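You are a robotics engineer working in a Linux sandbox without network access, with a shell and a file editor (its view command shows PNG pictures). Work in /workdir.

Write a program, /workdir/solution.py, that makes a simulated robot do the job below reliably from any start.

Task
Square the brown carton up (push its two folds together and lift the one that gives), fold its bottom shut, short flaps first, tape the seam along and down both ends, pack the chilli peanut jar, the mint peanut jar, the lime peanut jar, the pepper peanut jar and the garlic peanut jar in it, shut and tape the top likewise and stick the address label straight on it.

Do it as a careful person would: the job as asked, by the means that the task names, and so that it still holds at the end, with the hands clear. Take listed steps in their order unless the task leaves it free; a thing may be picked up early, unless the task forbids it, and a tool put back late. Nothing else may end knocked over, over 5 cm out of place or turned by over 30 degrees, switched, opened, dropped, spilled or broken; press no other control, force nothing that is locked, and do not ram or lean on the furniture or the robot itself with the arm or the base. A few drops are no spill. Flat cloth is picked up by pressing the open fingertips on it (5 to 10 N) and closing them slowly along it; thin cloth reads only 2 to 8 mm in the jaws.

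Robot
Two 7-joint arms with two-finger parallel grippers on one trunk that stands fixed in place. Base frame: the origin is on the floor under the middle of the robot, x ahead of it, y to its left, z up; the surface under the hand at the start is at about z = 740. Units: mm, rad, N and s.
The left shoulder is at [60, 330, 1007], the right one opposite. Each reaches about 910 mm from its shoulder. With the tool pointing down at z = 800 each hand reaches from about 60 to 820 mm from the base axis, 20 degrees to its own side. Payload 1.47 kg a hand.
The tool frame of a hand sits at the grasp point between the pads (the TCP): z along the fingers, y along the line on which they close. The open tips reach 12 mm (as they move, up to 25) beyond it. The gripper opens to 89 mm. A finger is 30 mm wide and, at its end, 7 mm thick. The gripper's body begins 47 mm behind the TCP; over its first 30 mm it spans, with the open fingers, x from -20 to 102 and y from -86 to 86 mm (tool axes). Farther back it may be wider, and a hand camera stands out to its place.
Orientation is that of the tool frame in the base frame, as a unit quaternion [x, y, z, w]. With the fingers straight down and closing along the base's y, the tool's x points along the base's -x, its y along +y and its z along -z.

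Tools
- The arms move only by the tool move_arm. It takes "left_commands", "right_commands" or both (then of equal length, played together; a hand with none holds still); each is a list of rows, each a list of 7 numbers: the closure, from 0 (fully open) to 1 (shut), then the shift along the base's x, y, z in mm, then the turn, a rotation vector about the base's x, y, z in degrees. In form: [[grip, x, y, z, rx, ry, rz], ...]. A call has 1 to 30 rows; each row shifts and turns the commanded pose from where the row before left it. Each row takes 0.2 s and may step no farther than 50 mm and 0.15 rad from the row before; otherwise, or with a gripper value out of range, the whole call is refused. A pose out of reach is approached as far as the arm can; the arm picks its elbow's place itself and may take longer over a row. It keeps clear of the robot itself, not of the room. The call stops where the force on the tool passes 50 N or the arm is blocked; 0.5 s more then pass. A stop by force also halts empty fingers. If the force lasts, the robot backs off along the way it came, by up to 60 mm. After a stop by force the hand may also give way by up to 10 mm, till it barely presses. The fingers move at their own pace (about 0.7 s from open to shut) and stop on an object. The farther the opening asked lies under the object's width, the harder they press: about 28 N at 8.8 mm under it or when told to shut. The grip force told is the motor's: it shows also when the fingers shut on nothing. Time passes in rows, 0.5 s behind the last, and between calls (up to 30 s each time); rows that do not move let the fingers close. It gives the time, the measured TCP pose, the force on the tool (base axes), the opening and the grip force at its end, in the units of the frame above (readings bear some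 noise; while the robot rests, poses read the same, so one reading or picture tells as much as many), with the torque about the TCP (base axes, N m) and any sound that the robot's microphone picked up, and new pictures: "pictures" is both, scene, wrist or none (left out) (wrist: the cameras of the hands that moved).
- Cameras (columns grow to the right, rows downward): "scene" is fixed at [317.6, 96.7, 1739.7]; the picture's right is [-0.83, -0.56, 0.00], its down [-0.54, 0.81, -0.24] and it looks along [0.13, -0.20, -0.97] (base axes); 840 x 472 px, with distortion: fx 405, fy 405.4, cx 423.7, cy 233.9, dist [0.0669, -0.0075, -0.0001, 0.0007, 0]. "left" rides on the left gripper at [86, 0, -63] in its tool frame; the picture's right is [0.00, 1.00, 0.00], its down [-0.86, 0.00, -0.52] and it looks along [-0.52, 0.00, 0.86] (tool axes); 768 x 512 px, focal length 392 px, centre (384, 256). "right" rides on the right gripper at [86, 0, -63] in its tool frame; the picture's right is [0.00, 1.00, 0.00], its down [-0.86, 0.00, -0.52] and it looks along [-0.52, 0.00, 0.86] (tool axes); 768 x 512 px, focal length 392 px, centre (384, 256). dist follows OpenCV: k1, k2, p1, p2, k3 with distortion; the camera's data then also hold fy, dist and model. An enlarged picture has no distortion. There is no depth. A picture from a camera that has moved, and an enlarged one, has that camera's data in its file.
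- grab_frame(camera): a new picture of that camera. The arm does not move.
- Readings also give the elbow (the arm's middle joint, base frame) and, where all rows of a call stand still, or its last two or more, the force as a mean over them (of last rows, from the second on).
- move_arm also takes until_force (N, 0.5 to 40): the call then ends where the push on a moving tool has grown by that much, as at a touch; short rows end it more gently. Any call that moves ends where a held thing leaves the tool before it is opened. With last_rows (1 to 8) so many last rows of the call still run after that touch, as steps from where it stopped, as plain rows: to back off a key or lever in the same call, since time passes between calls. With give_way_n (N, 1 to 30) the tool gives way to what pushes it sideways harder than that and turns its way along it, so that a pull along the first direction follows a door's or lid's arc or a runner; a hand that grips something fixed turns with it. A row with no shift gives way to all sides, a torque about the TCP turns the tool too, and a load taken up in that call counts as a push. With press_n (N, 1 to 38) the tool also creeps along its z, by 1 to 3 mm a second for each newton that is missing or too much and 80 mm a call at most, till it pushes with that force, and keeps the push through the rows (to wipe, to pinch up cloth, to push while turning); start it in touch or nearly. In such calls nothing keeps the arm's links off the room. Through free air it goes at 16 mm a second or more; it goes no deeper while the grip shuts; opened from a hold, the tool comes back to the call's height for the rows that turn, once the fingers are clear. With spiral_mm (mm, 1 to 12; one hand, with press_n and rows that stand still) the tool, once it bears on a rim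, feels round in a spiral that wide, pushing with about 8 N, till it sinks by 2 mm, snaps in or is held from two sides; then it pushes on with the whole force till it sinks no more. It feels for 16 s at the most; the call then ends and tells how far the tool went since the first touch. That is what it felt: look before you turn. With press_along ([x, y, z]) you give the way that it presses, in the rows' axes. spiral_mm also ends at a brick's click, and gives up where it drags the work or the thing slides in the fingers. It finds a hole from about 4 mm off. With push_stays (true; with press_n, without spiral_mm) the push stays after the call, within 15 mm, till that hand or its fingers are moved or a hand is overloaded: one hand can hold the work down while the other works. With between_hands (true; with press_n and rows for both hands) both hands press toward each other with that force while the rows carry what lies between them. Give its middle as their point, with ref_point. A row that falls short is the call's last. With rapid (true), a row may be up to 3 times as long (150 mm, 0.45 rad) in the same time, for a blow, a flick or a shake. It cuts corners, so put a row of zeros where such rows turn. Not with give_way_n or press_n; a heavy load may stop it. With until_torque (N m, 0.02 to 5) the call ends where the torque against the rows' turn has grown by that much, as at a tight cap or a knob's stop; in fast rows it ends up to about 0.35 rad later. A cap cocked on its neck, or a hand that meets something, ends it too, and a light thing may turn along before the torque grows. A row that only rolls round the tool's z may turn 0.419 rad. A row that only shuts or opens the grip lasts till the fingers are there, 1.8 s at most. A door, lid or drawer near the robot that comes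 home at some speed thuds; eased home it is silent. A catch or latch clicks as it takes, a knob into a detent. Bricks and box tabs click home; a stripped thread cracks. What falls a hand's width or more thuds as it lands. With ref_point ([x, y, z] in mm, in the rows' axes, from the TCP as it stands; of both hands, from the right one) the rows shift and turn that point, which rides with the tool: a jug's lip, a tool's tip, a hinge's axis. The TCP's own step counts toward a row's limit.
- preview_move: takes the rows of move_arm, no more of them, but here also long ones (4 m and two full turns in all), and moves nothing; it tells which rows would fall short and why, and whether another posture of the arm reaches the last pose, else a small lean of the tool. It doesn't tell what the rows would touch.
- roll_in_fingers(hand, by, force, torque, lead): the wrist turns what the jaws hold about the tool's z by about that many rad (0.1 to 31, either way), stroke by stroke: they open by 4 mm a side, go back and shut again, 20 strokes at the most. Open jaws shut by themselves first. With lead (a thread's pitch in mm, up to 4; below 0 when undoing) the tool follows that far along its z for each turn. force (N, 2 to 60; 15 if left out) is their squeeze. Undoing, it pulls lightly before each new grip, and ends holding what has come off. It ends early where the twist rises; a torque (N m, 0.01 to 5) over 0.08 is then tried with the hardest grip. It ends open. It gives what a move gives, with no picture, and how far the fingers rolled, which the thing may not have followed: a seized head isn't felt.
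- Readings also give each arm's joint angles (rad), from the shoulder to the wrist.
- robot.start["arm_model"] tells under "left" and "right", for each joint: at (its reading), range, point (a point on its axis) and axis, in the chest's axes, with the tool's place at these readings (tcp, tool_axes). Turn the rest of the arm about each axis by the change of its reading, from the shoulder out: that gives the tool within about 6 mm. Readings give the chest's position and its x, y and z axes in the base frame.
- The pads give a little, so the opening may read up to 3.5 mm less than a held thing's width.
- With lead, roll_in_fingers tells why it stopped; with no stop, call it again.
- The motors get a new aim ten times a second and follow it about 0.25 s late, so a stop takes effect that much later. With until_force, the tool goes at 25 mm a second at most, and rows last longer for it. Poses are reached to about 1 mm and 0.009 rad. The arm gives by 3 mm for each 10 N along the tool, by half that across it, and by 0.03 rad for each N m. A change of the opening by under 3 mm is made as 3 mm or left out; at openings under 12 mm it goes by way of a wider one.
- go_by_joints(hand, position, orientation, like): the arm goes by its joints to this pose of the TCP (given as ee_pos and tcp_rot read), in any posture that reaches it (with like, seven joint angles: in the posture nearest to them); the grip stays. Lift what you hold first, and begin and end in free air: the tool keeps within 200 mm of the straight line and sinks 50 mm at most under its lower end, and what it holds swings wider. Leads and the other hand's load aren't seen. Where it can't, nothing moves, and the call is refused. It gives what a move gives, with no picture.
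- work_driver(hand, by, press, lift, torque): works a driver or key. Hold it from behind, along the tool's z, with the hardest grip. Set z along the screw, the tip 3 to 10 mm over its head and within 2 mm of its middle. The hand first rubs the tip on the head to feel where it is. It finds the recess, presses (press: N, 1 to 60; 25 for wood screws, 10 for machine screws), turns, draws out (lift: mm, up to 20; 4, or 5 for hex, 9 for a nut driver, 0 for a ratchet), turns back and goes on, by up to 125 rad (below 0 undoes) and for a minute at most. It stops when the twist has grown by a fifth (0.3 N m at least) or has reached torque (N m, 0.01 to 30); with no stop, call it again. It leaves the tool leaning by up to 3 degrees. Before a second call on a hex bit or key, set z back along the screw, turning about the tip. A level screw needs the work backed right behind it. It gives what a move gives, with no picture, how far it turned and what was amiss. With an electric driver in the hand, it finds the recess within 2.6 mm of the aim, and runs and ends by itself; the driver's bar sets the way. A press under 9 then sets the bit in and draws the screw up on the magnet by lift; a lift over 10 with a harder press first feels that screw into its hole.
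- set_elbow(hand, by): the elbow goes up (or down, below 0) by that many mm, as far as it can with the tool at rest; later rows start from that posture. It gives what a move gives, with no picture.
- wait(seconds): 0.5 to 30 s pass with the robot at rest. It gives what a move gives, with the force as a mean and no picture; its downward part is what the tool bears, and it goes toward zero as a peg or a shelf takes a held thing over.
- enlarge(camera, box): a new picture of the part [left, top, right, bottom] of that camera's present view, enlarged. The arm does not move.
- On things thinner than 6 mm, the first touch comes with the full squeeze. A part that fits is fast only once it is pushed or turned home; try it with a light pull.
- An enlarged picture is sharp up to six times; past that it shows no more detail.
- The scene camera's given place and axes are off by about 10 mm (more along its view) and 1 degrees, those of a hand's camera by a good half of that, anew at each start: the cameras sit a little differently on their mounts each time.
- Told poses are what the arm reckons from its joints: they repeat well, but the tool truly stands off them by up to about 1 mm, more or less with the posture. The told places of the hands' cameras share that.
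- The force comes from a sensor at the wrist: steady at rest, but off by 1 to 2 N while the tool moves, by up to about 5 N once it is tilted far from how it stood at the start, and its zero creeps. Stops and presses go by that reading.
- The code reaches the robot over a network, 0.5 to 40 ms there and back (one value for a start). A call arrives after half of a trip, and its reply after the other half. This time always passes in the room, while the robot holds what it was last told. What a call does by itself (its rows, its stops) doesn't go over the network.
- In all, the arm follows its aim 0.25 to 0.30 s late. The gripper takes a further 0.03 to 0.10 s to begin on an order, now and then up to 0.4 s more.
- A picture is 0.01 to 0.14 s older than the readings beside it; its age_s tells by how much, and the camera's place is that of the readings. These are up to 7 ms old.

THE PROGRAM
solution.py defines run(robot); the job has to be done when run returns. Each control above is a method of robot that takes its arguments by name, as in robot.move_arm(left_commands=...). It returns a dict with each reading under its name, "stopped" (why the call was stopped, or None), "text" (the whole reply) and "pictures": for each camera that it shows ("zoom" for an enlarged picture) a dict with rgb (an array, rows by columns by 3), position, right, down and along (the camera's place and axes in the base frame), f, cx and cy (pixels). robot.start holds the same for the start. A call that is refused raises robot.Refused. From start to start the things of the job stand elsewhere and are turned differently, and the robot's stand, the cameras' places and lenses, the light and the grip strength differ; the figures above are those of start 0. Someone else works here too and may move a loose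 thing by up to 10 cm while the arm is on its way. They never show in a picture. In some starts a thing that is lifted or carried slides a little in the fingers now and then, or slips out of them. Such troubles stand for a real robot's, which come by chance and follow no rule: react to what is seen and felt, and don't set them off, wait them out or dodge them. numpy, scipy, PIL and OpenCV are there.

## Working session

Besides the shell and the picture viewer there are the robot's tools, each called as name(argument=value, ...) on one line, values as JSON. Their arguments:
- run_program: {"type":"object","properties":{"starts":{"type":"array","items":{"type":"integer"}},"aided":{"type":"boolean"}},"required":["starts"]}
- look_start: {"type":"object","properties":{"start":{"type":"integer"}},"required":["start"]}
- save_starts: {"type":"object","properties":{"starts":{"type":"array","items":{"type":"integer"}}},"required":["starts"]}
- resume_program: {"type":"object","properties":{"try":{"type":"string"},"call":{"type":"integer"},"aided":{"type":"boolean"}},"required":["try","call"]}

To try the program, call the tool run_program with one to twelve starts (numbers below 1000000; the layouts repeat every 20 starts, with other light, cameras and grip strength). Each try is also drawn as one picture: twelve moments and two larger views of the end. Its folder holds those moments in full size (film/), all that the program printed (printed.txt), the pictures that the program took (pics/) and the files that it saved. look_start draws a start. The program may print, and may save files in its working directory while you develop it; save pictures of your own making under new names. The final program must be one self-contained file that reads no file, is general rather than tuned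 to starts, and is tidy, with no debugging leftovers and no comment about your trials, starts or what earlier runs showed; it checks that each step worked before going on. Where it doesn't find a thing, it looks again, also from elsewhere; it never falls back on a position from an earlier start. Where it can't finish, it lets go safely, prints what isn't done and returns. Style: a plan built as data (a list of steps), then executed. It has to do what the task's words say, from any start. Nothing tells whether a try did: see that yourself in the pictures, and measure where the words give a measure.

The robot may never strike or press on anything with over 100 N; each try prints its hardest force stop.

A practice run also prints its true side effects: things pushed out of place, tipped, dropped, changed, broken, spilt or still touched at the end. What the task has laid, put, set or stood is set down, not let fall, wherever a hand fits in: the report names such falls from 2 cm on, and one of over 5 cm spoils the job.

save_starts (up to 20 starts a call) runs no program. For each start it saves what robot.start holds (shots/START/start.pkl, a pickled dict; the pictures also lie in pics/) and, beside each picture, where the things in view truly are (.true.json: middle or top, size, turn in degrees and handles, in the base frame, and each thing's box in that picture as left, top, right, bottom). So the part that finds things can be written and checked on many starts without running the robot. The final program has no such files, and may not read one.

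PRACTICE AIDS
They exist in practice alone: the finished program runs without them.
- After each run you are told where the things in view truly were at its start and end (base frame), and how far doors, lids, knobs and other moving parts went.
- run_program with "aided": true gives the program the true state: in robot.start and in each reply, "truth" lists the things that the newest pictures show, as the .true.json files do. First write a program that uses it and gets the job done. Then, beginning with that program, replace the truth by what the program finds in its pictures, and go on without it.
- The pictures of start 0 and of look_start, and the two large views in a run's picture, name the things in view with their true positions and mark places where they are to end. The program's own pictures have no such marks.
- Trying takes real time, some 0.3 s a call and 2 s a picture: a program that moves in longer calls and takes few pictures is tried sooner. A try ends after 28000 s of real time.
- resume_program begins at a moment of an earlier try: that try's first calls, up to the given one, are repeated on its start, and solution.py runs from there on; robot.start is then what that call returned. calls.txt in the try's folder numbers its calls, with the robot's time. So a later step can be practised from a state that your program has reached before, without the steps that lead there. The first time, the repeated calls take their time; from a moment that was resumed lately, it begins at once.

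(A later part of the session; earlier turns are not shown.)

View /workdir/my/a.png

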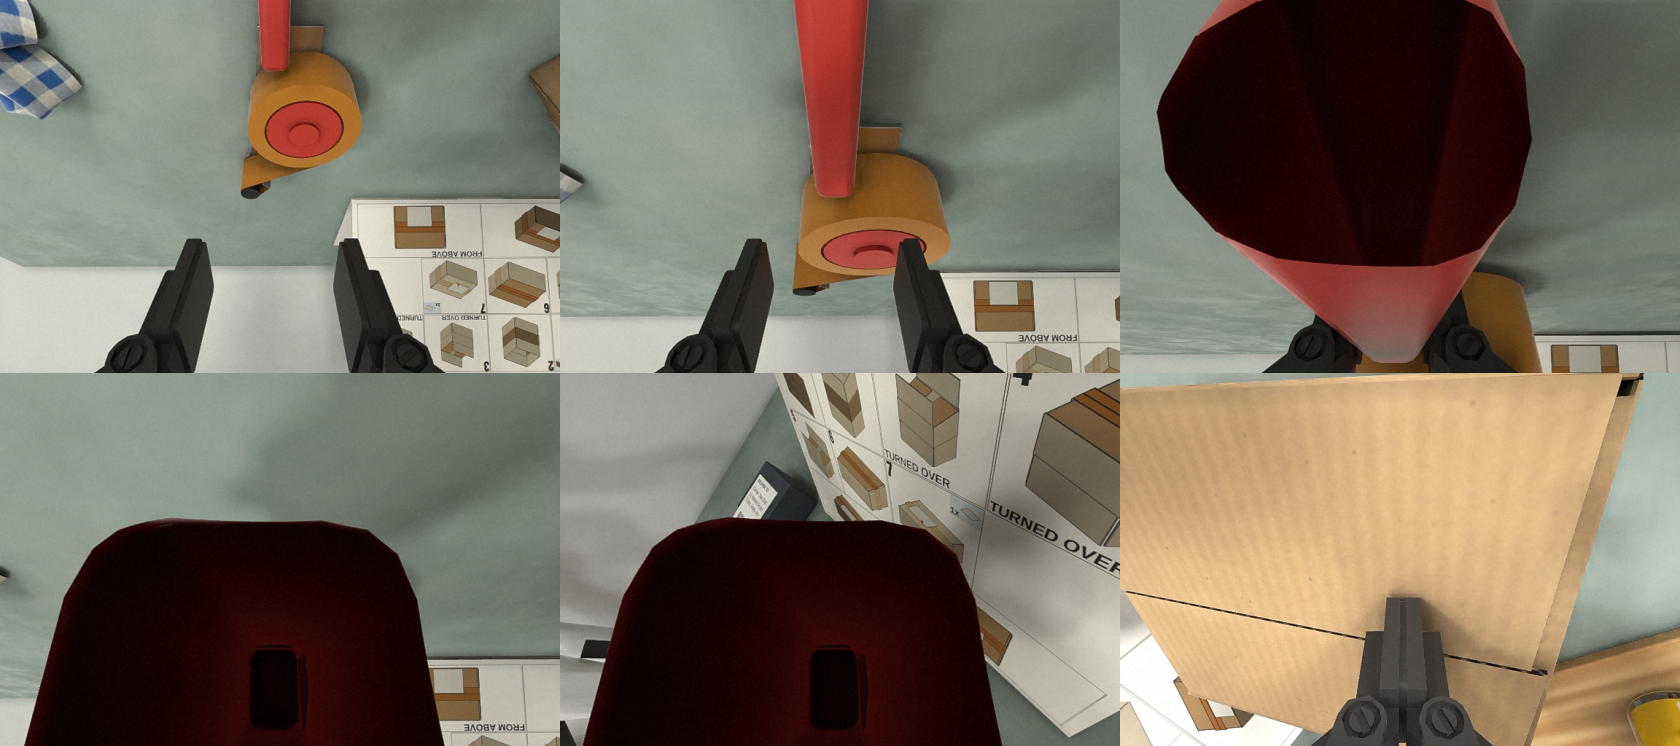

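```bash
cd /workdir; ls; ls my; cat my/p0_core.py
```

```text
my
pics
runs
shots
solution.py
start0
a.png
b.png
base.py
cam.py
dev.py
dev2.py
fake.py
flaps.py
gfit.py
gun.py
kin.py
last.sh
mk.sh
mont.py
opt.py
p0_core.py
p2_a.py
p2_b.py
p2_c.py
plan.py
seat.py
seq.py
st.py
t1.py
t10.py
t11.py
t2.py
t3.py
t4.py
t5.py
t6.py
t7.py
t8.py
t9.py
trk.py
true_see.py
import re
from collections import namedtuple

import cv2
import numpy as np
from scipy.optimize import least_squares
from scipy.spatial.transform import Rotation

# ---------------------------------------------------------------- geometry

HANDS = ('left', 'right')
JAWS = 89.0


def V(*a):
    return np.array(a, float)


def unit(a):
    return np.asarray(a, float) / np.linalg.norm(a)


def sin(a):
    return np.sin(np.radians(a))


def cos(a):
    return np.cos(np.radians(a))


def rx(a):
    return Rotation.from_euler('x', a, degrees=True).as_matrix()


def ry(a):
    return Rotation.from_euler('y', a, degrees=True).as_matrix()


def rz(a):
    return Rotation.from_euler('z', a, degrees=True).as_matrix()


def wrap(a, period=360):
    return (a + period / 2) % period - period / 2


def turn_between(A, B):
    return Rotation.from_matrix(B @ A.T).as_rotvec()


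def tips(opening):
    """How far the fingertips reach beyond the TCP."""
    return 12 + 12.5 * np.sqrt(max(0, 1 - (opening / JAWS) ** 2))


UP = V(0, 0, 1)
DOWN = np.diag([-1.0, 1.0, -1.0])    # fingers down, camera toward -x
ACROSS = rz(90) @ DOWN               # fingers down, camera toward -y
AHEAD = rz(180) @ DOWN               # fingers down, camera toward +x


class Pose(namedtuple('Pose', 'p R opening')):
    """A hand's place, orientation and opening."""

    def shifted(self, d):
        return self._replace(p=self.p + d)

    def opened(self, opening):
        return self._replace(opening=opening)

    def toward(self, other, t):
        R = Rotation.from_rotvec(turn_between(self.R, other.R) * t).as_matrix() @ self.R
        return Pose(self.p + (other.p - self.p) * t, R, self.opening + (other.opening - self.opening) * t)


class Frame:
    """A level frame: its origin and its yaw (degrees) in the base frame."""

    def __init__(self, origin, yaw):
        self.origin, self.yaw, self.R = V(*origin), yaw, rz(yaw)

    def point(self, *p):
        return self.origin + self.R @ V(*p)

    def local(self, p):
        return (np.asarray(p) - self.origin) @ self.R

    def shifted(self, *d):
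        return Frame(self.point(*d), self.yaw)

    def at_height(self, z):
        return Frame((*self.origin[:2], z), self.yaw)

    def toward(self, other, t):
        return Frame(self.origin + (other.origin - self.origin) * t, self.yaw + (other.yaw - self.yaw) * t)

    def hand(self, p, R, opening=0, part=None):
        """The pose that puts a part of the tool (the middle of the fingertips, if none is named) at p."""
        part = (0, 0, tips(opening)) if part is None else part
        return Pose(self.point(*p) - self.R @ R @ V(*part), self.R @ R, opening)


# ---------------------------------------------------------------- moving

class Failed(Exception):
    """A step could not be finished."""


class Slipped(Failed):
    """A held thing has left the fingers."""


class Arms:
    """Keeps the commanded poses and turns lists of poses into rows."""

    def __init__(self, robot):
        self.robot, self.reply = robot, robot.start
        self.aim = {h: Pose(self.place(h), self.axes(h), self.opening(h)) for h in HANDS}
        self.zero = {h: np.zeros(3) for h in HANDS}
        self.holds = {h: None for h in HANDS}
        self.heard = ''

    def place(self, hand):
        return V(*self.reply[hand + '_ee_pos'])

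    def axes(self, hand):
        return Rotation.from_quat(self.reply[hand + '_tcp_rot']).as_matrix()

    def opening(self, hand):
        return self.reply[hand + '_grip_width']

    def force(self, hand):
        return V(*self.reply.get(hand + '_mean force', self.reply[hand + '_contact_force'])) - self.zero[hand]

    def take(self, reply):
        self.reply = reply
        self.heard += ' ' + (reply.get('heard') or '')

    def adopt(self, *hands):
        """Takes the measured poses as the commanded ones."""
        for h in hands:
            self.aim[h] = Pose(self.place(h), self.axes(h), self.aim[h].opening)

    def tare(self, *hands):
        """Zeroes the force and the tracking error of hands that stand free."""
        self.take(self.robot.wait(seconds=0.5))
        self.adopt(*hands)
        for h in hands:
            self.zero[h] = self.zero[h] + self.force(h)

    def spell_out(self, ways, step, turn):
        """The hands' ways as equally long lists of poses, one for each row."""
        track = {h: [self.aim[h]] for h in ways}
        for k in range(max(map(len, ways.values()))):
            legs = {h: (track[h][-1], way[min(k, len(way) - 1)]) for h, way in ways.items()}
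            rows = max(max(np.linalg.norm(b.p - a.p) / step, np.degrees(np.linalg.norm(turn_between(a.R, b.R))) / turn)
                       for a, b in legs.values())
            rows = max(1, int(np.ceil(rows)))
            for h, (a, b) in legs.items():
                track[h] += [a.toward(b, (i + 1) / rows) for i in range(rows)]
        return {h: poses[1:] for h, poses in track.items()}

    def rows(self, hand, poses):
        return [[float(x) for x in (np.clip(1 - b.opening / JAWS, 0, 1), *(b.p - a.p), *np.degrees(turn_between(a.R, b.R)))]
                for a, b in zip([self.aim[hand]] + poses, poses)]

    def go(self, left=None, right=None, step=45, turn=8, rest=0, **options):
        """Moves through lists of poses. Returns True if a touch that was asked for ended the move."""
        ways = {h: list(way) + [way[-1]] * rest for h, way in zip(HANDS, (left, right)) if way}
        track = self.spell_out(ways, step, turn)
        while any(track.values()):
            before = dict(self.aim)
            self.take(self.robot.move_arm(**{h + '_commands': self.rows(h, t[:30]) for h, t in track.items()}, **options))
            stopped = self.reply['stopped'] or ''
            row = re.search(r'row (\d+)', stopped)
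            done = int(row.group(1)) if row else 30
            for h, poses in track.items():
                self.aim[h] = poses[:done][-1]
            if not stopped and 'out of reach' not in self.reply['text']:
                track = {h: poses[30:] for h, poses in track.items()}
                continue
            self.adopt(*HANDS)
            if 'as much as was asked' in stopped:
                idle = {h: [before[h]] for h in HANDS if h not in track}
                if any(np.linalg.norm(way[0].p - self.aim[h].p) > 2 for h, way in idle.items()):
                    self.go(**idle, step=4)
                return True
            if 'held thing left' not in stopped:
                raise Failed(stopped or 'a pose is out of reach')
            hand = 'left' if 'left hand' in stopped else 'right'
            if self.holds[hand]:
                raise Slipped('the %s has slipped' % self.holds[hand])
            track = self.spell_out({h: track[h][done - 1:] if h in track else [before[h]] for h in HANDS}, step, turn)
        return False

    def move(self, hand, *poses, **options):
        return self.go(**{hand: poses}, **options)

    def shift(self, hand, d, **options):
        return self.move(hand, self.aim[hand].shifted(d), **options)

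    def set_jaws(self, hand, opening):
        self.move(hand, self.aim[hand].opened(opening))

    def joint_angles(self, hand, pose, posture):
        """The joint angles that give the pose, with the upper arm turned as in the posture given."""
        start = self.robot.start
        model, chest = start['arm_model'][hand], np.array(start['chest axes']).T

        def miss(q):
            p, R = V(*model['tcp']), np.array(model['tool_axes']).T
            turns = Rotation.from_rotvec(np.array(model['axis']) * (q - model['at'])[:, None]).as_matrix()
            for point, turn in zip(model['point'][::-1], turns[::-1]):
                p, R = point + turn @ (p - point), turn @ R
            return np.r_[(start['chest position'] + chest @ p - pose.p) / 300, turn_between(pose.R, chest @ R),
                         (q - posture) * (0.002, 0.002, 0.03, 0.002, 0.002, 0.002, 0.002)]

        return least_squares(miss, posture, bounds=np.array(model['range']).T).x

    def swing(self, hand, pose, posture):
        """Goes by the joints, through free air, into a posture like the one given."""
        like = self.joint_angles(hand, pose, posture)
        self.take(self.robot.go_by_joints(hand=hand, position=pose.p.tolist(), like=like.tolist(),
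                                          orientation=Rotation.from_matrix(pose.R).as_quat().tolist()))
        self.adopt(hand)
        if self.reply['stopped']:
            raise Failed(self.reply['stopped'])
        print('   swing', hand, np.round(self.reply[hand + '_joint angles'], 2).tolist(), np.round(like, 2).tolist())

    def press(self, hand, way, force, tries=4):
        """Corrects the commanded pose along a direction until the hand pushes that way with the force given."""
        for _ in range(tries):
            missing = force + self.force(hand) @ way
            if abs(missing) < 0.15 * force:
                return
            self.shift(hand, way * np.clip(missing * 0.4, -6, 6), step=4, rest=2)
```

```bash
cd /workdir; cat my/p2_a.py
```

```text
# ---------------------------------------------------------------- the carton

TABLE = 740.0
LONG, SHORT = 117.0, 96.5      # from the carton's middle to the hinges of its short and long flaps
FLAP = 97.0
BOTTOM_UP, UPRIGHT = TABLE + 193.5, TABLE + 98.0   # height of the upper hinges
FOLD_A, FOLD_C = 115.0, -305.0  # the outer folds of the flat carton, from the middle of its lower long wall
WORK = Frame((510, -148, 0), -42)   # where both hands and the tape gun can get at the carton
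PACK = Frame((435, -140, 0), -70)   # where the left hand reaches both it and the jars

POSTURES = {
    'lift fold': (0.54, 0.27, 0.2, 1.77, -0.21, 1.21, 0.49),
    'push fold': (0.17, -0.19, -0.3, 2.35, -0.4, 0.91, 1.13),
    'left at flap': (0.2, 0.3, 0.7, 1.6, 0.2, 1.2, -1.5),
    'right at flap': (0.05, 0.0, 0.1, 1.9, 0.08, 1.2, -0.7),
    'right folding': (0.04, 0.17, 0.12, 1.8, 0.08, 1.1, 2.4),
    'left at end': (0.7, -0.28, 0.3, 2.4, -1.4, 0.6, -0.5),
    'left at lying end': (0.4, 0.0, 0.5, 2.4, -2.3, 0.5, 0.0),
    'right at lying end': (-0.3, 0.3, 0.0, 2.1, 0.6, 1.2, -1.3),
    'right at end': (-0.3, 0.75, 0.11, 1.43, 0.8, 1.53, -1.58),
    'over jars': (0.53, -0.08, 0.05, 1.92, 0.0, 1.3, 0.84),
    'over gun': (-0.3, -0.3, -0.25, 2.45, 0.2, 0.65, 2.4),
}


def open_carton(job):
    """Pushes the two folds together, lifts the one that gives and bends the tube past square, so that it stays open."""
    arms, flat = job.arms, job.carton

    def pusher(y, z, lean, edge=-15):
        return flat.hand((0, y, z), rx(lean - 90) @ ACROSS, part=(edge, 0, tips(0)))

    def lifter(y, z, lean=12):
        return flat.hand((0, y, z), rx(lean) @ AHEAD, part=(0, 6.5, tips(0)))

    def fold_c(angle):
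        return FOLD_C + min(135, 220 * (1 - cos(angle)))

    def push(angle, squeeze):
        return pusher(fold_c(angle) - 1 + squeeze, np.interp(angle, [10, 60, 90], [3, 7, 14]),
                      np.interp(angle, [35, 60, 90], [72, 88, 120]))

    def lift(angle, squeeze):
        arm = 230 - squeeze
        return lifter(fold_c(angle) + 193 + arm * cos(angle), 3 + arm * sin(angle) - np.interp(angle, [0, 50, 70], [9, 7, 8]),
                      np.interp(angle, [50, 90], [12, 2]))

    def top(angle, dz):
        return pusher(fold_c(90) + 135 + 230 * cos(angle), 5 + 230 * sin(angle) + dz, 122, 15)

    arms.go(left=[arms.aim['left'].opened(0)], right=[arms.aim['right'].opened(0)])
    arms.swing('left', lifter(FOLD_A + 14, 220), POSTURES['lift fold'])
    arms.swing('right', pusher(FOLD_C - 14, 220, 72), POSTURES['push fold'])
    arms.go(left=[lifter(FOLD_A + 14, 20)], right=[pusher(FOLD_C - 14, 20, 72)])
    arms.tare(*HANDS)
    arms.go(left=[lifter(FOLD_A + 14, 2.5)], right=[pusher(FOLD_C - 14, 3, 72)], step=8)
    squeeze = 7
    for _ in range(4):
        arms.go(left=[lift(2, squeeze)], right=[push(2, squeeze)], step=4, rest=2)
        missing = 18 - arms.force('left') @ flat.R[:, 1]
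        show(arms, 'squeeze %.1f' % squeeze, K=flat)
        if abs(missing) < 2:
            break
        squeeze += np.clip(0.5 * missing, -4, 4)
    along = squeeze
    for angle in range(10, 91, 10):
        squeeze = np.interp(angle, [10, 40], [squeeze, 3])
        arms.go(left=[lift(angle - 5, along), lift(angle, along)], right=[push(angle - 5, squeeze), push(angle, squeeze)],
                step=10, rest=1)
        wanted = np.interp(angle, [10, 30, 50, 70], [10, 5, 5, 6])
        along += 0.5 * (wanted - arms.force('left') @ flat.R @ V(0, cos(angle), sin(angle)))
    show(arms, 'along %.1f' % along, K=flat)

    aside = arms.aim['right'].shifted(flat.R @ V(0, -25, 15))
    arms.move('right', aside, aside.shifted(flat.R @ V(0, -25, 245)), top(90, 25), top(90, 12))
    arms.tare('right')
    if not arms.move('right', top(90, -12), step=4, until_force=3) and not DRY:
        raise Failed('the carton did not rise')
    dz = arms.place('right')[2] - top(90, 0).p[2] - 3 if not DRY else -3
    arms.move('right', top(90, dz), rest=1)
    aside = arms.aim['left'].shifted(flat.R @ V(0, 30, 15))
    arms.move('left', aside, aside.shifted(flat.R @ V(0, 60, 0)))
    for angle in (100, 110, 120, 127, 115, 100, 91):
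        arms.move('right', top(angle, dz), step=10, rest=1)
        dz += 0.25 * (arms.force('right')[2] - 5)
    job.carton = flat.shifted(0, fold_c(90) + 95, LONG + 1)


Clasp = namedtuple('Clasp', 'droop left right')    # how far the hands point down, and where their cameras face


def clasp(hand, middle, roll, half, style):
    """A shut fingertip against one of two opposite walls; the walls face along the frame's y."""
    s, R = 1 if hand == 'left' else -1, getattr(style, hand)
    return middle.hand((0, s * half, 0), ry(roll) @ rx(s * (style.droop - 90)) @ R, part=(0, s * 6.5 * -R[1, 1], tips(0)))


def both_clasp(stations, half, style):
    return {h: [clasp(h, middle, roll, half, style) for middle, roll in stations] for h in HANDS}


def squeeze_walls(arms, middle, roll, half, style, force=7):
    """Closes both hands on two walls; returns the half distance at which they press with the force given."""
    for _ in range(6):
        arms.go(**both_clasp([(middle, roll)], half, style), step=4, rest=2)
        missing = force - (arms.force('left') - arms.force('right')) @ middle.R[:, 1] / 2
        show(arms, 'half %.1f' % half, K=middle)
        if abs(missing) < 1.2 or DRY:
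            return half
        half -= np.clip(0.5 * missing, -3, 3)
    raise Failed('the carton is not between the hands')


def stand_carton(job):
    """Takes the lying tube between both hands and stands it with its bottom flaps up."""
    arms, middle, style = job.arms, job.carton, Clasp(35, AHEAD, AHEAD)
    arms.move('left', clasp('left', middle.shifted(0, 0, 60), -40, 130, style), clasp('left', middle, -40, 110, style))
    arms.tare('left')
    arms.move('left', clasp('left', middle, -40, 97, style), step=4)
    above = arms.aim['right'].shifted(30 * UP)
    arms.move('right', above, above.shifted(middle.R @ V(0, -200, 0)),
              clasp('right', middle.shifted(0, 0, 100), -40, 140, style), clasp('right', middle, -40, 112, style))
    arms.tare('right')
    half = squeeze_walls(arms, middle, -40, 94, style)
    high = middle.shifted(0, 0, 80)
    there = Frame((490, -170, high.origin[2]), -18)
    down = there.at_height(TABLE + 148)
    arms.go(**both_clasp([(high, -40), (high.toward(there, 0.5), 5), (there, 50)], half, style), step=15, turn=4.5)
    arms.go(**both_clasp([(down, 50)], half, style), step=8, rest=1)
    show(arms, 'down', K=down)
    arms.go(**both_clasp([(down, 50)], 120, style), step=8)
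    arms.go(**both_clasp([(down.shifted(0, 0, 40), 10), (down.shifted(0, 0, 190), -10)], 150, style))
    job.carton = there.at_height(BOTTOM_UP)


def carry_carton(job, place):
    """Pinches both short flaps, which squares the carton, and takes it to the place given."""
    arms, carton = job.arms, job.carton
    goal = place.at_height(carton.origin[2])

    def pinch(*stations):
        return {h: [frame.hand((u, 0, height), R, opening, part=(0, 0, 0)) for frame, height, opening in stations]
                for h, u, R in (('left', -LONG, rx(-22) @ ACROSS), ('right', LONG, rx(8) @ rz(180) @ ACROSS))}

    for h, (pose,) in pinch((carton, 150, 0)).items():
        arms.swing(h, pose, POSTURES[h + ' at flap'])
    arms.go(**pinch((carton, 130, 56), (carton, 76, 56)), step=20)
    arms.tare(*HANDS)
    arms.go(**pinch((carton, 76, 0)))
    show(arms, 'pinched', K=carton)
    arms.go(**pinch(*[(carton.toward(goal, t), 82, 0) for t in np.linspace(0, 1, 5)], (goal, 76, 0)), step=10, turn=3, rest=1)
    show(arms, 'drawn', K=goal)
    arms.go(**pinch((goal, 76, 30)))
    arms.go(**pinch((goal, 140, 30)))
    job.carton = goal


def on_flap(carton, hinge, inward, R, angle, radius, gap=0, shift=(0, 0, 0), opening=0):
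    """The fingertips' end face on a flap that is folded in by the angle given, its middle that far from the hinge."""
    inward = V(*inward)
    along, normal = inward * sin(angle) + UP * cos(angle), UP * sin(angle) - inward * cos(angle)
    corner = min((R @ V(i * 15, j * 6.5, 0) for i in (1, -1) for j in (1, -1)), key=lambda p: p @ (normal - 0.05 * inward))
    face = unit(np.cross(np.cross(along, normal), R[:, 2]))
    face *= np.sign(face @ (inward + UP))
    p = V(*hinge) + along * (radius + corner @ (face - along)) + normal * (2 + gap - corner @ normal) + V(*shift)
    return carton.hand(p, R, opening)


HOLD_U = -62


def fold_flaps(job):
    """Folds the short flaps, then the long ones. The left hand stays across the seam."""
    arms, carton = job.arms, job.carton

    def far_short(angle, gap=0, up=0, opening=0):
        R = rx(np.interp(angle, [52, 66, 85], [0, 14, 25])) @ ACROSS
        return on_flap(carton, (LONG, -14, 0), (-1, 0, 0), R, angle, 60, gap, (-0.76 * opening, 0, up), opening)

    def near_short(angle, gap=0, up=0):
        return on_flap(carton, (-LONG, 4, 0), (1, 0, 0), rx(-16) @ ry(-27) @ ACROSS, angle, 62, gap, (0, 0, up))

    def left_long(angle, gap=0, up=0, slide=0):
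        R = rx(-35 * (1 - slide)) @ ry(-15 * slide) @ ACROSS
        return on_flap(carton, (HOLD_U - 10 * (1 - slide), SHORT, 3), (0, -1, 0), R, angle, 64, gap, (0, -32.5 * slide, up))

    def right_long(angle, gap=0, up=0):
        return on_flap(carton, (45, -SHORT, 3), (0, 1, 0), rx(25) @ ry(10) @ ACROSS, angle, 66, gap, (0, 0, up))

    arms.swing('right', far_short(0, 18, 100), POSTURES['right folding'])
    arms.go(left=[near_short(0, 18, 65)], right=[far_short(0, 18, 65)])
    arms.go(left=[near_short(0, 15)], right=[far_short(0, 15)], step=20)
    arms.tare(*HANDS)
    for angles in (range(5, 46, 5), range(50, 91, 5)):
        arms.go(left=[near_short(a) for a in angles], right=[far_short(a) for a in angles], step=8, turn=4, rest=1)
        show(arms, 'short', K=carton); peek(arms)
    arms.go(left=[near_short(96)], right=[far_short(90, 2)] + [far_short(90, 3, 0, w) for w in range(12, 73, 10)]
            + [far_short(90, -3, 0, 72)], rest=1)
    show(arms, 'spread', K=carton); peek(arms)

    here = arms.aim['left']
    arms.move('left', here.shifted(carton.R @ V(-25, 10, 50)), here.shifted(carton.R @ V(-25, 40, 115)),
              left_long(0, 20, 60), left_long(0, 12))
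    arms.move('left', *[left_long(a) for a in range(10, 81, 10)], step=8, rest=1)
    show(arms, 'left long', K=carton); peek(arms)
    here = arms.aim['right']
    arms.go(left=[left_long(80), left_long(80), left_long(90, -7)],
            right=[here.shifted(carton.R @ V(0, -20, 45)), here.shifted(carton.R @ V(0, -50, 130)),
                   right_long(0, 25, 60), right_long(0, 12)])
    arms.move('right', *[right_long(a) for a in range(10, 91, 10)], step=8, rest=1)
    show(arms, 'right long', K=carton); peek(arms)
    arms.go(left=[left_long(90, 1, slide=t) for t in (0, 0.25, 0.5, 0.75, 1)] + [left_long(90, -7, slide=1)],
            right=[right_long(90, -5)], turn=5, rest=2)
    arms.press('left', -UP, 18)
    show(arms, 'held', K=carton)
    arms.move('right', right_long(90, 30), right_long(90, 30).shifted(carton.R @ V(30, -110, 110)))
    show(arms, 'right off', K=carton); peek(arms)
```

```bash
cd /workdir; cat my/p2_b.py; cat my/p2_c.py
```

```text
# ---------------------------------------------------------------- the tape gun
# The gun's own axes, from its handle: x toward the head, y toward the roll, z up as it lies.

ROLLER, ROLLER_RADIUS = V(235.5, -33.5, 0), 12.0
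GUN_TAKEN = V(45, 0, 1), ry(-24) @ DOWN        # the TCP on the lying gun
GUN_HELD = V(41.3, -0.3, -3), ry(-37.3) @ DOWN  # and once the gun has settled against the hand
END_WALL, LID = 118.6, 5.0                      # the outer faces, from the carton's middle and its upper hinges


def gun_axes(tilt):
    """The gun upright over the seam; with a positive tilt its head points toward the far end."""
    return np.stack([V(sin(tilt), 0, -cos(tilt)), V(cos(tilt), 0, sin(tilt)), V(0, -1, 0)], 1)


def roller_at(carton, u, z, tilt, push=(0, 0), longer=0):
    """The pose that has the roller at u, z over the seam while the carton bears on it with the force given."""
    G = gun_axes(tilt)
    lever = G @ (ROLLER + V(longer, 0, 0) - GUN_HELD[0])
    force, soft = V(push[0], 0, push[1]), unit(np.cross(lever, V(0, 1, 0)))
    give = 1.5 * (force @ soft) * soft + 0.55 * force
    return Pose(carton.point(*(V(u, 0, z) - give - lever)), carton.R @ G @ GUN_HELD[1], 0)


def take_gun(job):
    arms, gun = job.arms, job.gun

    def grasp(up, opening):
        return gun.hand(GUN_TAKEN[0] + up * UP, GUN_TAKEN[1], opening, part=(0, 0, 0))

    arms.swing('right', grasp(200, 0), POSTURES['over gun'])
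    arms.move('right', grasp(80, 54), grasp(15, 54))
    arms.tare('right')
    arms.move('right', grasp(0, 54), step=5)
    arms.set_jaws('right', 0)
    arms.move('right', grasp(60, 0), step=8, rest=2)
    arms.holds['right'] = 'tape gun'
    show(arms, 'gun', ['right'])
    arms.move('right', grasp(250, 0), *gun_way(job.carton), step=25, turn=5.5)


def gun_way(carton):
    """The stations at which the gun is turned from lying to upright."""
    return [Pose(V(500, -450, 1130), rz(90) @ ry(11) @ rx(-30) @ GUN_HELD[1], 0), roller_at(carton, 175, 20, -38)]


CORNER = END_WALL + 20            # s at which the roller has come round an edge of the top
STRIP_END = CORNER + 64
TILTS = (-STRIP_END, -CORNER, -END_WALL, -80, 0, END_WALL, CORNER, STRIP_END), (75, 72, 28, 15, 0, 0, -35, -38)


def seam_station(s):
    """The roller's middle and the carton's outward normal at s, in mm along the strip from its middle."""
    bend = ROLLER_RADIUS + (0 if s > 0 else 5)
    lean = np.clip((abs(s) - END_WALL) / (CORNER - END_WALL), 0, 1) * 90
    normal = V(np.sign(s) * sin(lean), cos(lean))
    inset = ROLLER_RADIUS - bend
    z = min(LID + inset, LID - (abs(s) - CORNER))
    return V(np.clip(s, -END_WALL - inset, END_WALL + inset), z) + bend * normal, normal


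class Roller:
    """Rolls the gun along the strip and keeps its push by correcting where the carton is taken to be."""

    def __init__(self, arms, carton):
        self.arms, self.carton, self.off = arms, carton, np.zeros(2)

    def pose(self, s, force, gap=0, tilt=None):
        middle, normal = seam_station(s)
        off = self.off * (1, np.interp(abs(s), [CORNER, CORNER + 30], [1, 0]))
        return roller_at(self.carton, *(middle + off + gap * normal), np.interp(s, *TILTS) if tilt is None else tilt, force * normal)

    def roll(self, *stations, force):
        """Returns once the roller presses at the last station."""
        normal = seam_station(stations[-1])[1]
        for _ in range(7):
            self.arms.move('right', *[self.pose(s, force) for s in stations], step=6, turn=3, rest=1)
            felt = (self.arms.force('right') @ self.carton.R)[::2] @ normal
            print('[%d] s %.0f felt %.1f' % (self.arms.robot.n, stations[-1], felt), self.off, self.arms.force('right') @ self.carton.R, self.arms.opening('right'), 'left', self.arms.force('left') @ self.carton.R)
            if DRY: return
            self.off -= normal * np.clip((force - felt) * (1 - 0.55 * normal[1]), -3, 3.5)
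            if felt > 0.75 * force:
                return
            stations = stations[-1:]
        raise Failed('the roller does not meet the carton')


def tape_seam(job):
    """Runs one strip up the far end, along the seam and down the near end."""
    arms, carton = job.arms, job.carton
    roller = job.roller = Roller(arms, carton)

    def brace(z):
        return carton.hand((-40, 66, z), rx(-42) @ ACROSS, part=(-15, 0, tips(0)))

    arms.press('left', -UP, 22)
    arms.move('right', roller.pose(STRIP_END, 0, 14), step=20, turn=5)
    arms.tare('right')
    for stations in ([STRIP_END], [CORNER + 30], [CORNER + 4]):
        roller.roll(*stations, force=6)
    arms.move('right', *[roller.pose(s, 4.5) for s in np.linspace(CORNER, END_WALL, 5)], step=6, turn=3)
    show(arms, 'corner', K=carton)
    for stations in ([END_WALL - 14], [80], [45]):
        roller.roll(*stations, force=7)
    arms.move('left', arms.aim['left'].shifted(20 * UP), brace(25), brace(8), step=15)
    arms.tare('left')
    arms.move('left', brace(-5), step=4, rest=2)
    arms.press('left', -UP, 22)
    for stations in ([0, -20], [-80], [-END_WALL + 10]):
        roller.roll(*stations, force=7)
    for stations in ([-END_WALL, -END_WALL - 5], [-END_WALL - 10], [-END_WALL - 15], [-CORNER], [-CORNER - 15], [-CORNER - 40], [-STRIP_END]):
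        roller.roll(*stations, force=6)


def cut_tape(job):
    """Rolls back a little and tips the gun until its blade meets the strip."""
    arms, roller = job.arms, job.roller
    arms.heard = ''
    for s in (-CORNER - 50, -CORNER - 42):
        arms.move('right', roller.pose(s, 4, tilt=55), step=5, turn=2.5)
        for tilt in (47, 44, 41, 38):
            arms.move('right', roller.pose(s, 4, tilt=tilt), step=5, turn=2.5, rest=1)
            show(arms, f'cut {tilt}', K=job.carton)
            if 'snap' in arms.heard or DRY:
                arms.move('right', roller.pose(s, 0, 35, tilt), step=8)
                return
    raise Failed('the tape is not cut')


def put_gun_back(job):
    arms, gun, carton = job.arms, job.gun, job.carton

    def grasp(up, opening):
        return gun.hand(GUN_TAKEN[0] + up * UP, GUN_TAKEN[1], opening, part=(0, 0, 0))

    here = arms.aim['left']
    arms.move('left', here.shifted(20 * UP), here.shifted(V(-60, 170, 110)))
    arms.move('right', roller_at(carton, -170, 50, 25), roller_at(carton, 0, 60, 0), roller_at(carton, 150, 60, -30),
              gun_way(carton)[0], grasp(250, 0), grasp(60, 0), step=25, turn=5.5)
    arms.holds['right'] = None
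    arms.move('right', grasp(1, 0), step=8, rest=1)
    show(arms, 'gun down', ['right'])
    arms.set_jaws('right', 54)
    arms.move('right', grasp(40, 54), grasp(220, 54), step=25)

# ---------------------------------------------------------------- turning over, packing


def quarter_turn(arms, middle, there, roll, style, name):
    """Clasps the carton by its end walls, lifts it, rolls it by a quarter turn and sets it down."""
    for h, (pose,) in both_clasp([(middle.shifted(0, 0, 110), roll + 10)], END_WALL + 40, style).items():
        arms.swing(h, pose, POSTURES[h + name])
    arms.go(**both_clasp([(middle, roll)], END_WALL + 16, style), step=20)
    arms.tare(*HANDS)
    half = squeeze_walls(arms, middle, roll, END_WALL - 3, style)
    joints(arms)
    start, end = middle.at_height(TABLE + 178), there.at_height(TABLE + 178)
    arms.go(**both_clasp([(start, roll), (start.toward(end, 0.5), roll + 45), (end, roll + 90)], half, style), step=15, turn=4.5)
    joints(arms); show(arms, 'up', K=there); peek(arms)
    arms.go(**both_clasp([(there.shifted(0, 0, 20), roll + 90)], half, style), step=15)
    arms.go(**both_clasp([(there, roll + 90)], half, style), step=5, rest=1)
    show(arms, 'down', K=there); peek(arms); joints(arms)
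    arms.go(**both_clasp([(there, roll + 90)], END_WALL + 6, style), step=5)
    arms.go(**both_clasp([(there.shifted(0, 0, 40), roll + 80)], END_WALL + 22, style), step=20)
    arms.go(**both_clasp([(there.at_height(TABLE + 230), roll + 70)], END_WALL + 40, style))
    joints(arms)


def turn_over(job):
    """Turns the carton onto its taped bottom, in two quarter turns about its long axis."""
    arms, carton, style = job.arms, job.carton, Clasp(45, DOWN, AHEAD)
    middle = Frame((*carton.origin[:2], TABLE + 130), carton.yaw + 90)
    lying = Frame((470, -218, TABLE + 97), 20)
    quarter_turn(arms, middle, lying, -40, style, ' at end')
    quarter_turn(arms, lying, lying.at_height(TABLE + 68), -55, style, ' at lying end')
    job.carton = Frame((*lying.origin[:2], UPRIGHT), lying.yaw - 90)


JAR_RADIUS, JAR_HEIGHT, JAR_GRIP = 26.0, 76.0, 64.0     # the TCP holds a jar this far over its foot
FLOOR = TABLE + 8
# Each jar's place in the carton: u, v, where the hand's camera faces (all in the carton's axes) and the hand's lean.
SLOTS = {
    'chilli': (61, 4, 154, -11),
    'mint': (-15, 2, -1, -4),
    'lime': (-74, 8, 0, -15),
    'pepper': (18, 52, -89, -14),
    'garlic': (28, -51, 86, -14),
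}
FACINGS = range(-195, 106, 15)     # where the left hand's camera can face


def upright_hand(p, facing, lean, opening):
    return Pose(V(*p), rz(facing + 180) @ ry(lean) @ DOWN, opening)


def hand_outline(opening):
    """Points on the fingers, the gripper's body and its camera, in the tool's axes."""
    y, z = opening / 2, tips(opening)
    boxes = [((-15, 15), (s * y, s * (y + 12)), (z - 45, z)) for s in (1, -1)]
    boxes += [((-15, 15), (-y - 42, y + 42), (-70, -30)), ((-25, 25), (-52, 52), (-130, -47)),
              ((75, 110), (-20, 20), (-100, -58)), ((-55, -28), (-20, 20), (-120, -82))]
    return np.vstack([np.stack(np.meshgrid(*[np.linspace(a, b, 5) for a, b in box]), -1).reshape(-1, 3) for box in boxes])


def best_facing(job, name, lean, wanted):
    """The way to face at a jar that keeps the hand clear of the other jars and the carton."""
    outline = hand_outline(74)

    def merit(facing):
        pose = upright_hand(job.jars[name] + JAR_GRIP * UP, facing, lean, 74)
        points = pose.p + outline @ pose.R.T
        gaps = [(np.abs(job.carton.local(points)) - (LONG + 4, SHORT + 4, FLAP + 6)).max(1).min() - 5]
        for other, foot in job.jars.items():
            if other != name:
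                d = points - foot
                gaps.append(np.maximum(np.hypot(d[:, 0], d[:, 1]) - JAR_RADIUS, d[:, 2] - JAR_HEIGHT).min())
        return min(*gaps, 14) - 0.02 * abs(facing - wanted)

    return max(FACINGS, key=merit)


def pack_jar(job, name):
    arms, carton = job.arms, job.carton
    u, v, facing, lean = SLOTS[name]
    facing += carton.yaw
    taking = best_facing(job, name, lean, facing)
    foot, slot, over = job.jars[name], carton.at_height(FLOOR).point(u, v, 0), UPRIGHT + FLAP + 20
    print('jar', name, foot, taking, facing)

    def hand(p, z, facing, opening):
        return upright_hand((*p[:2], z + JAR_GRIP), facing, lean, opening)

    def between(a, b, opening):
        return [hand(a[0] + (b[0] - a[0]) * t, over, a[1] + (b[1] - a[1]) * t, opening) for t in np.linspace(0, 1, 5)]

    arms.move('left', *between((arms.aim['left'].p, job.facing), (foot, taking), 74)[1:], hand(foot, foot[2] + 60, taking, 74))
    arms.tare('left')
    arms.move('left', hand(foot, foot[2], taking, 74), step=12, rest=1)
    arms.set_jaws('left', 0)
    show(arms, 'gripped', ['left'])
    arms.holds['left'] = name + ' jar'
    arms.move('left', hand(foot, foot[2] + 20, taking, 0), step=8, rest=2)
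    show(arms, 'lifted', ['left'])
    arms.move('left', *between((foot, taking), (slot, facing), 0), step=30, turn=7)
    arms.tare('left')
    arms.move('left', hand(slot, FLOOR + 14, facing, 0), step=15, rest=2)
    show(arms, 'low', ['left']); joints(arms); peek(arms)
    touched = arms.move('left', hand(slot, FLOOR - 6, facing, 0), step=3, until_force=3)
    show(arms, 'touch %s' % touched, ['left'])
    arms.holds['left'] = None
    arms.set_jaws('left', 61)
    arms.move('left', hand(slot, FLOOR + 45, facing, 61), step=10)
    arms.move('left', hand(slot, over, facing, 61), step=25)
    job.facing = facing
    del job.jars[name]


def pack_jars(job):
    arms = job.arms
    arms.move('right', arms.aim['right'].shifted(V(0, -120, 60)))
    job.facing = 15
    arms.swing('left', upright_hand((440, 80, 1040), job.facing, 0, 0), POSTURES['over jars'])
    for name in SLOTS:
        pack_jar(job, name)
```

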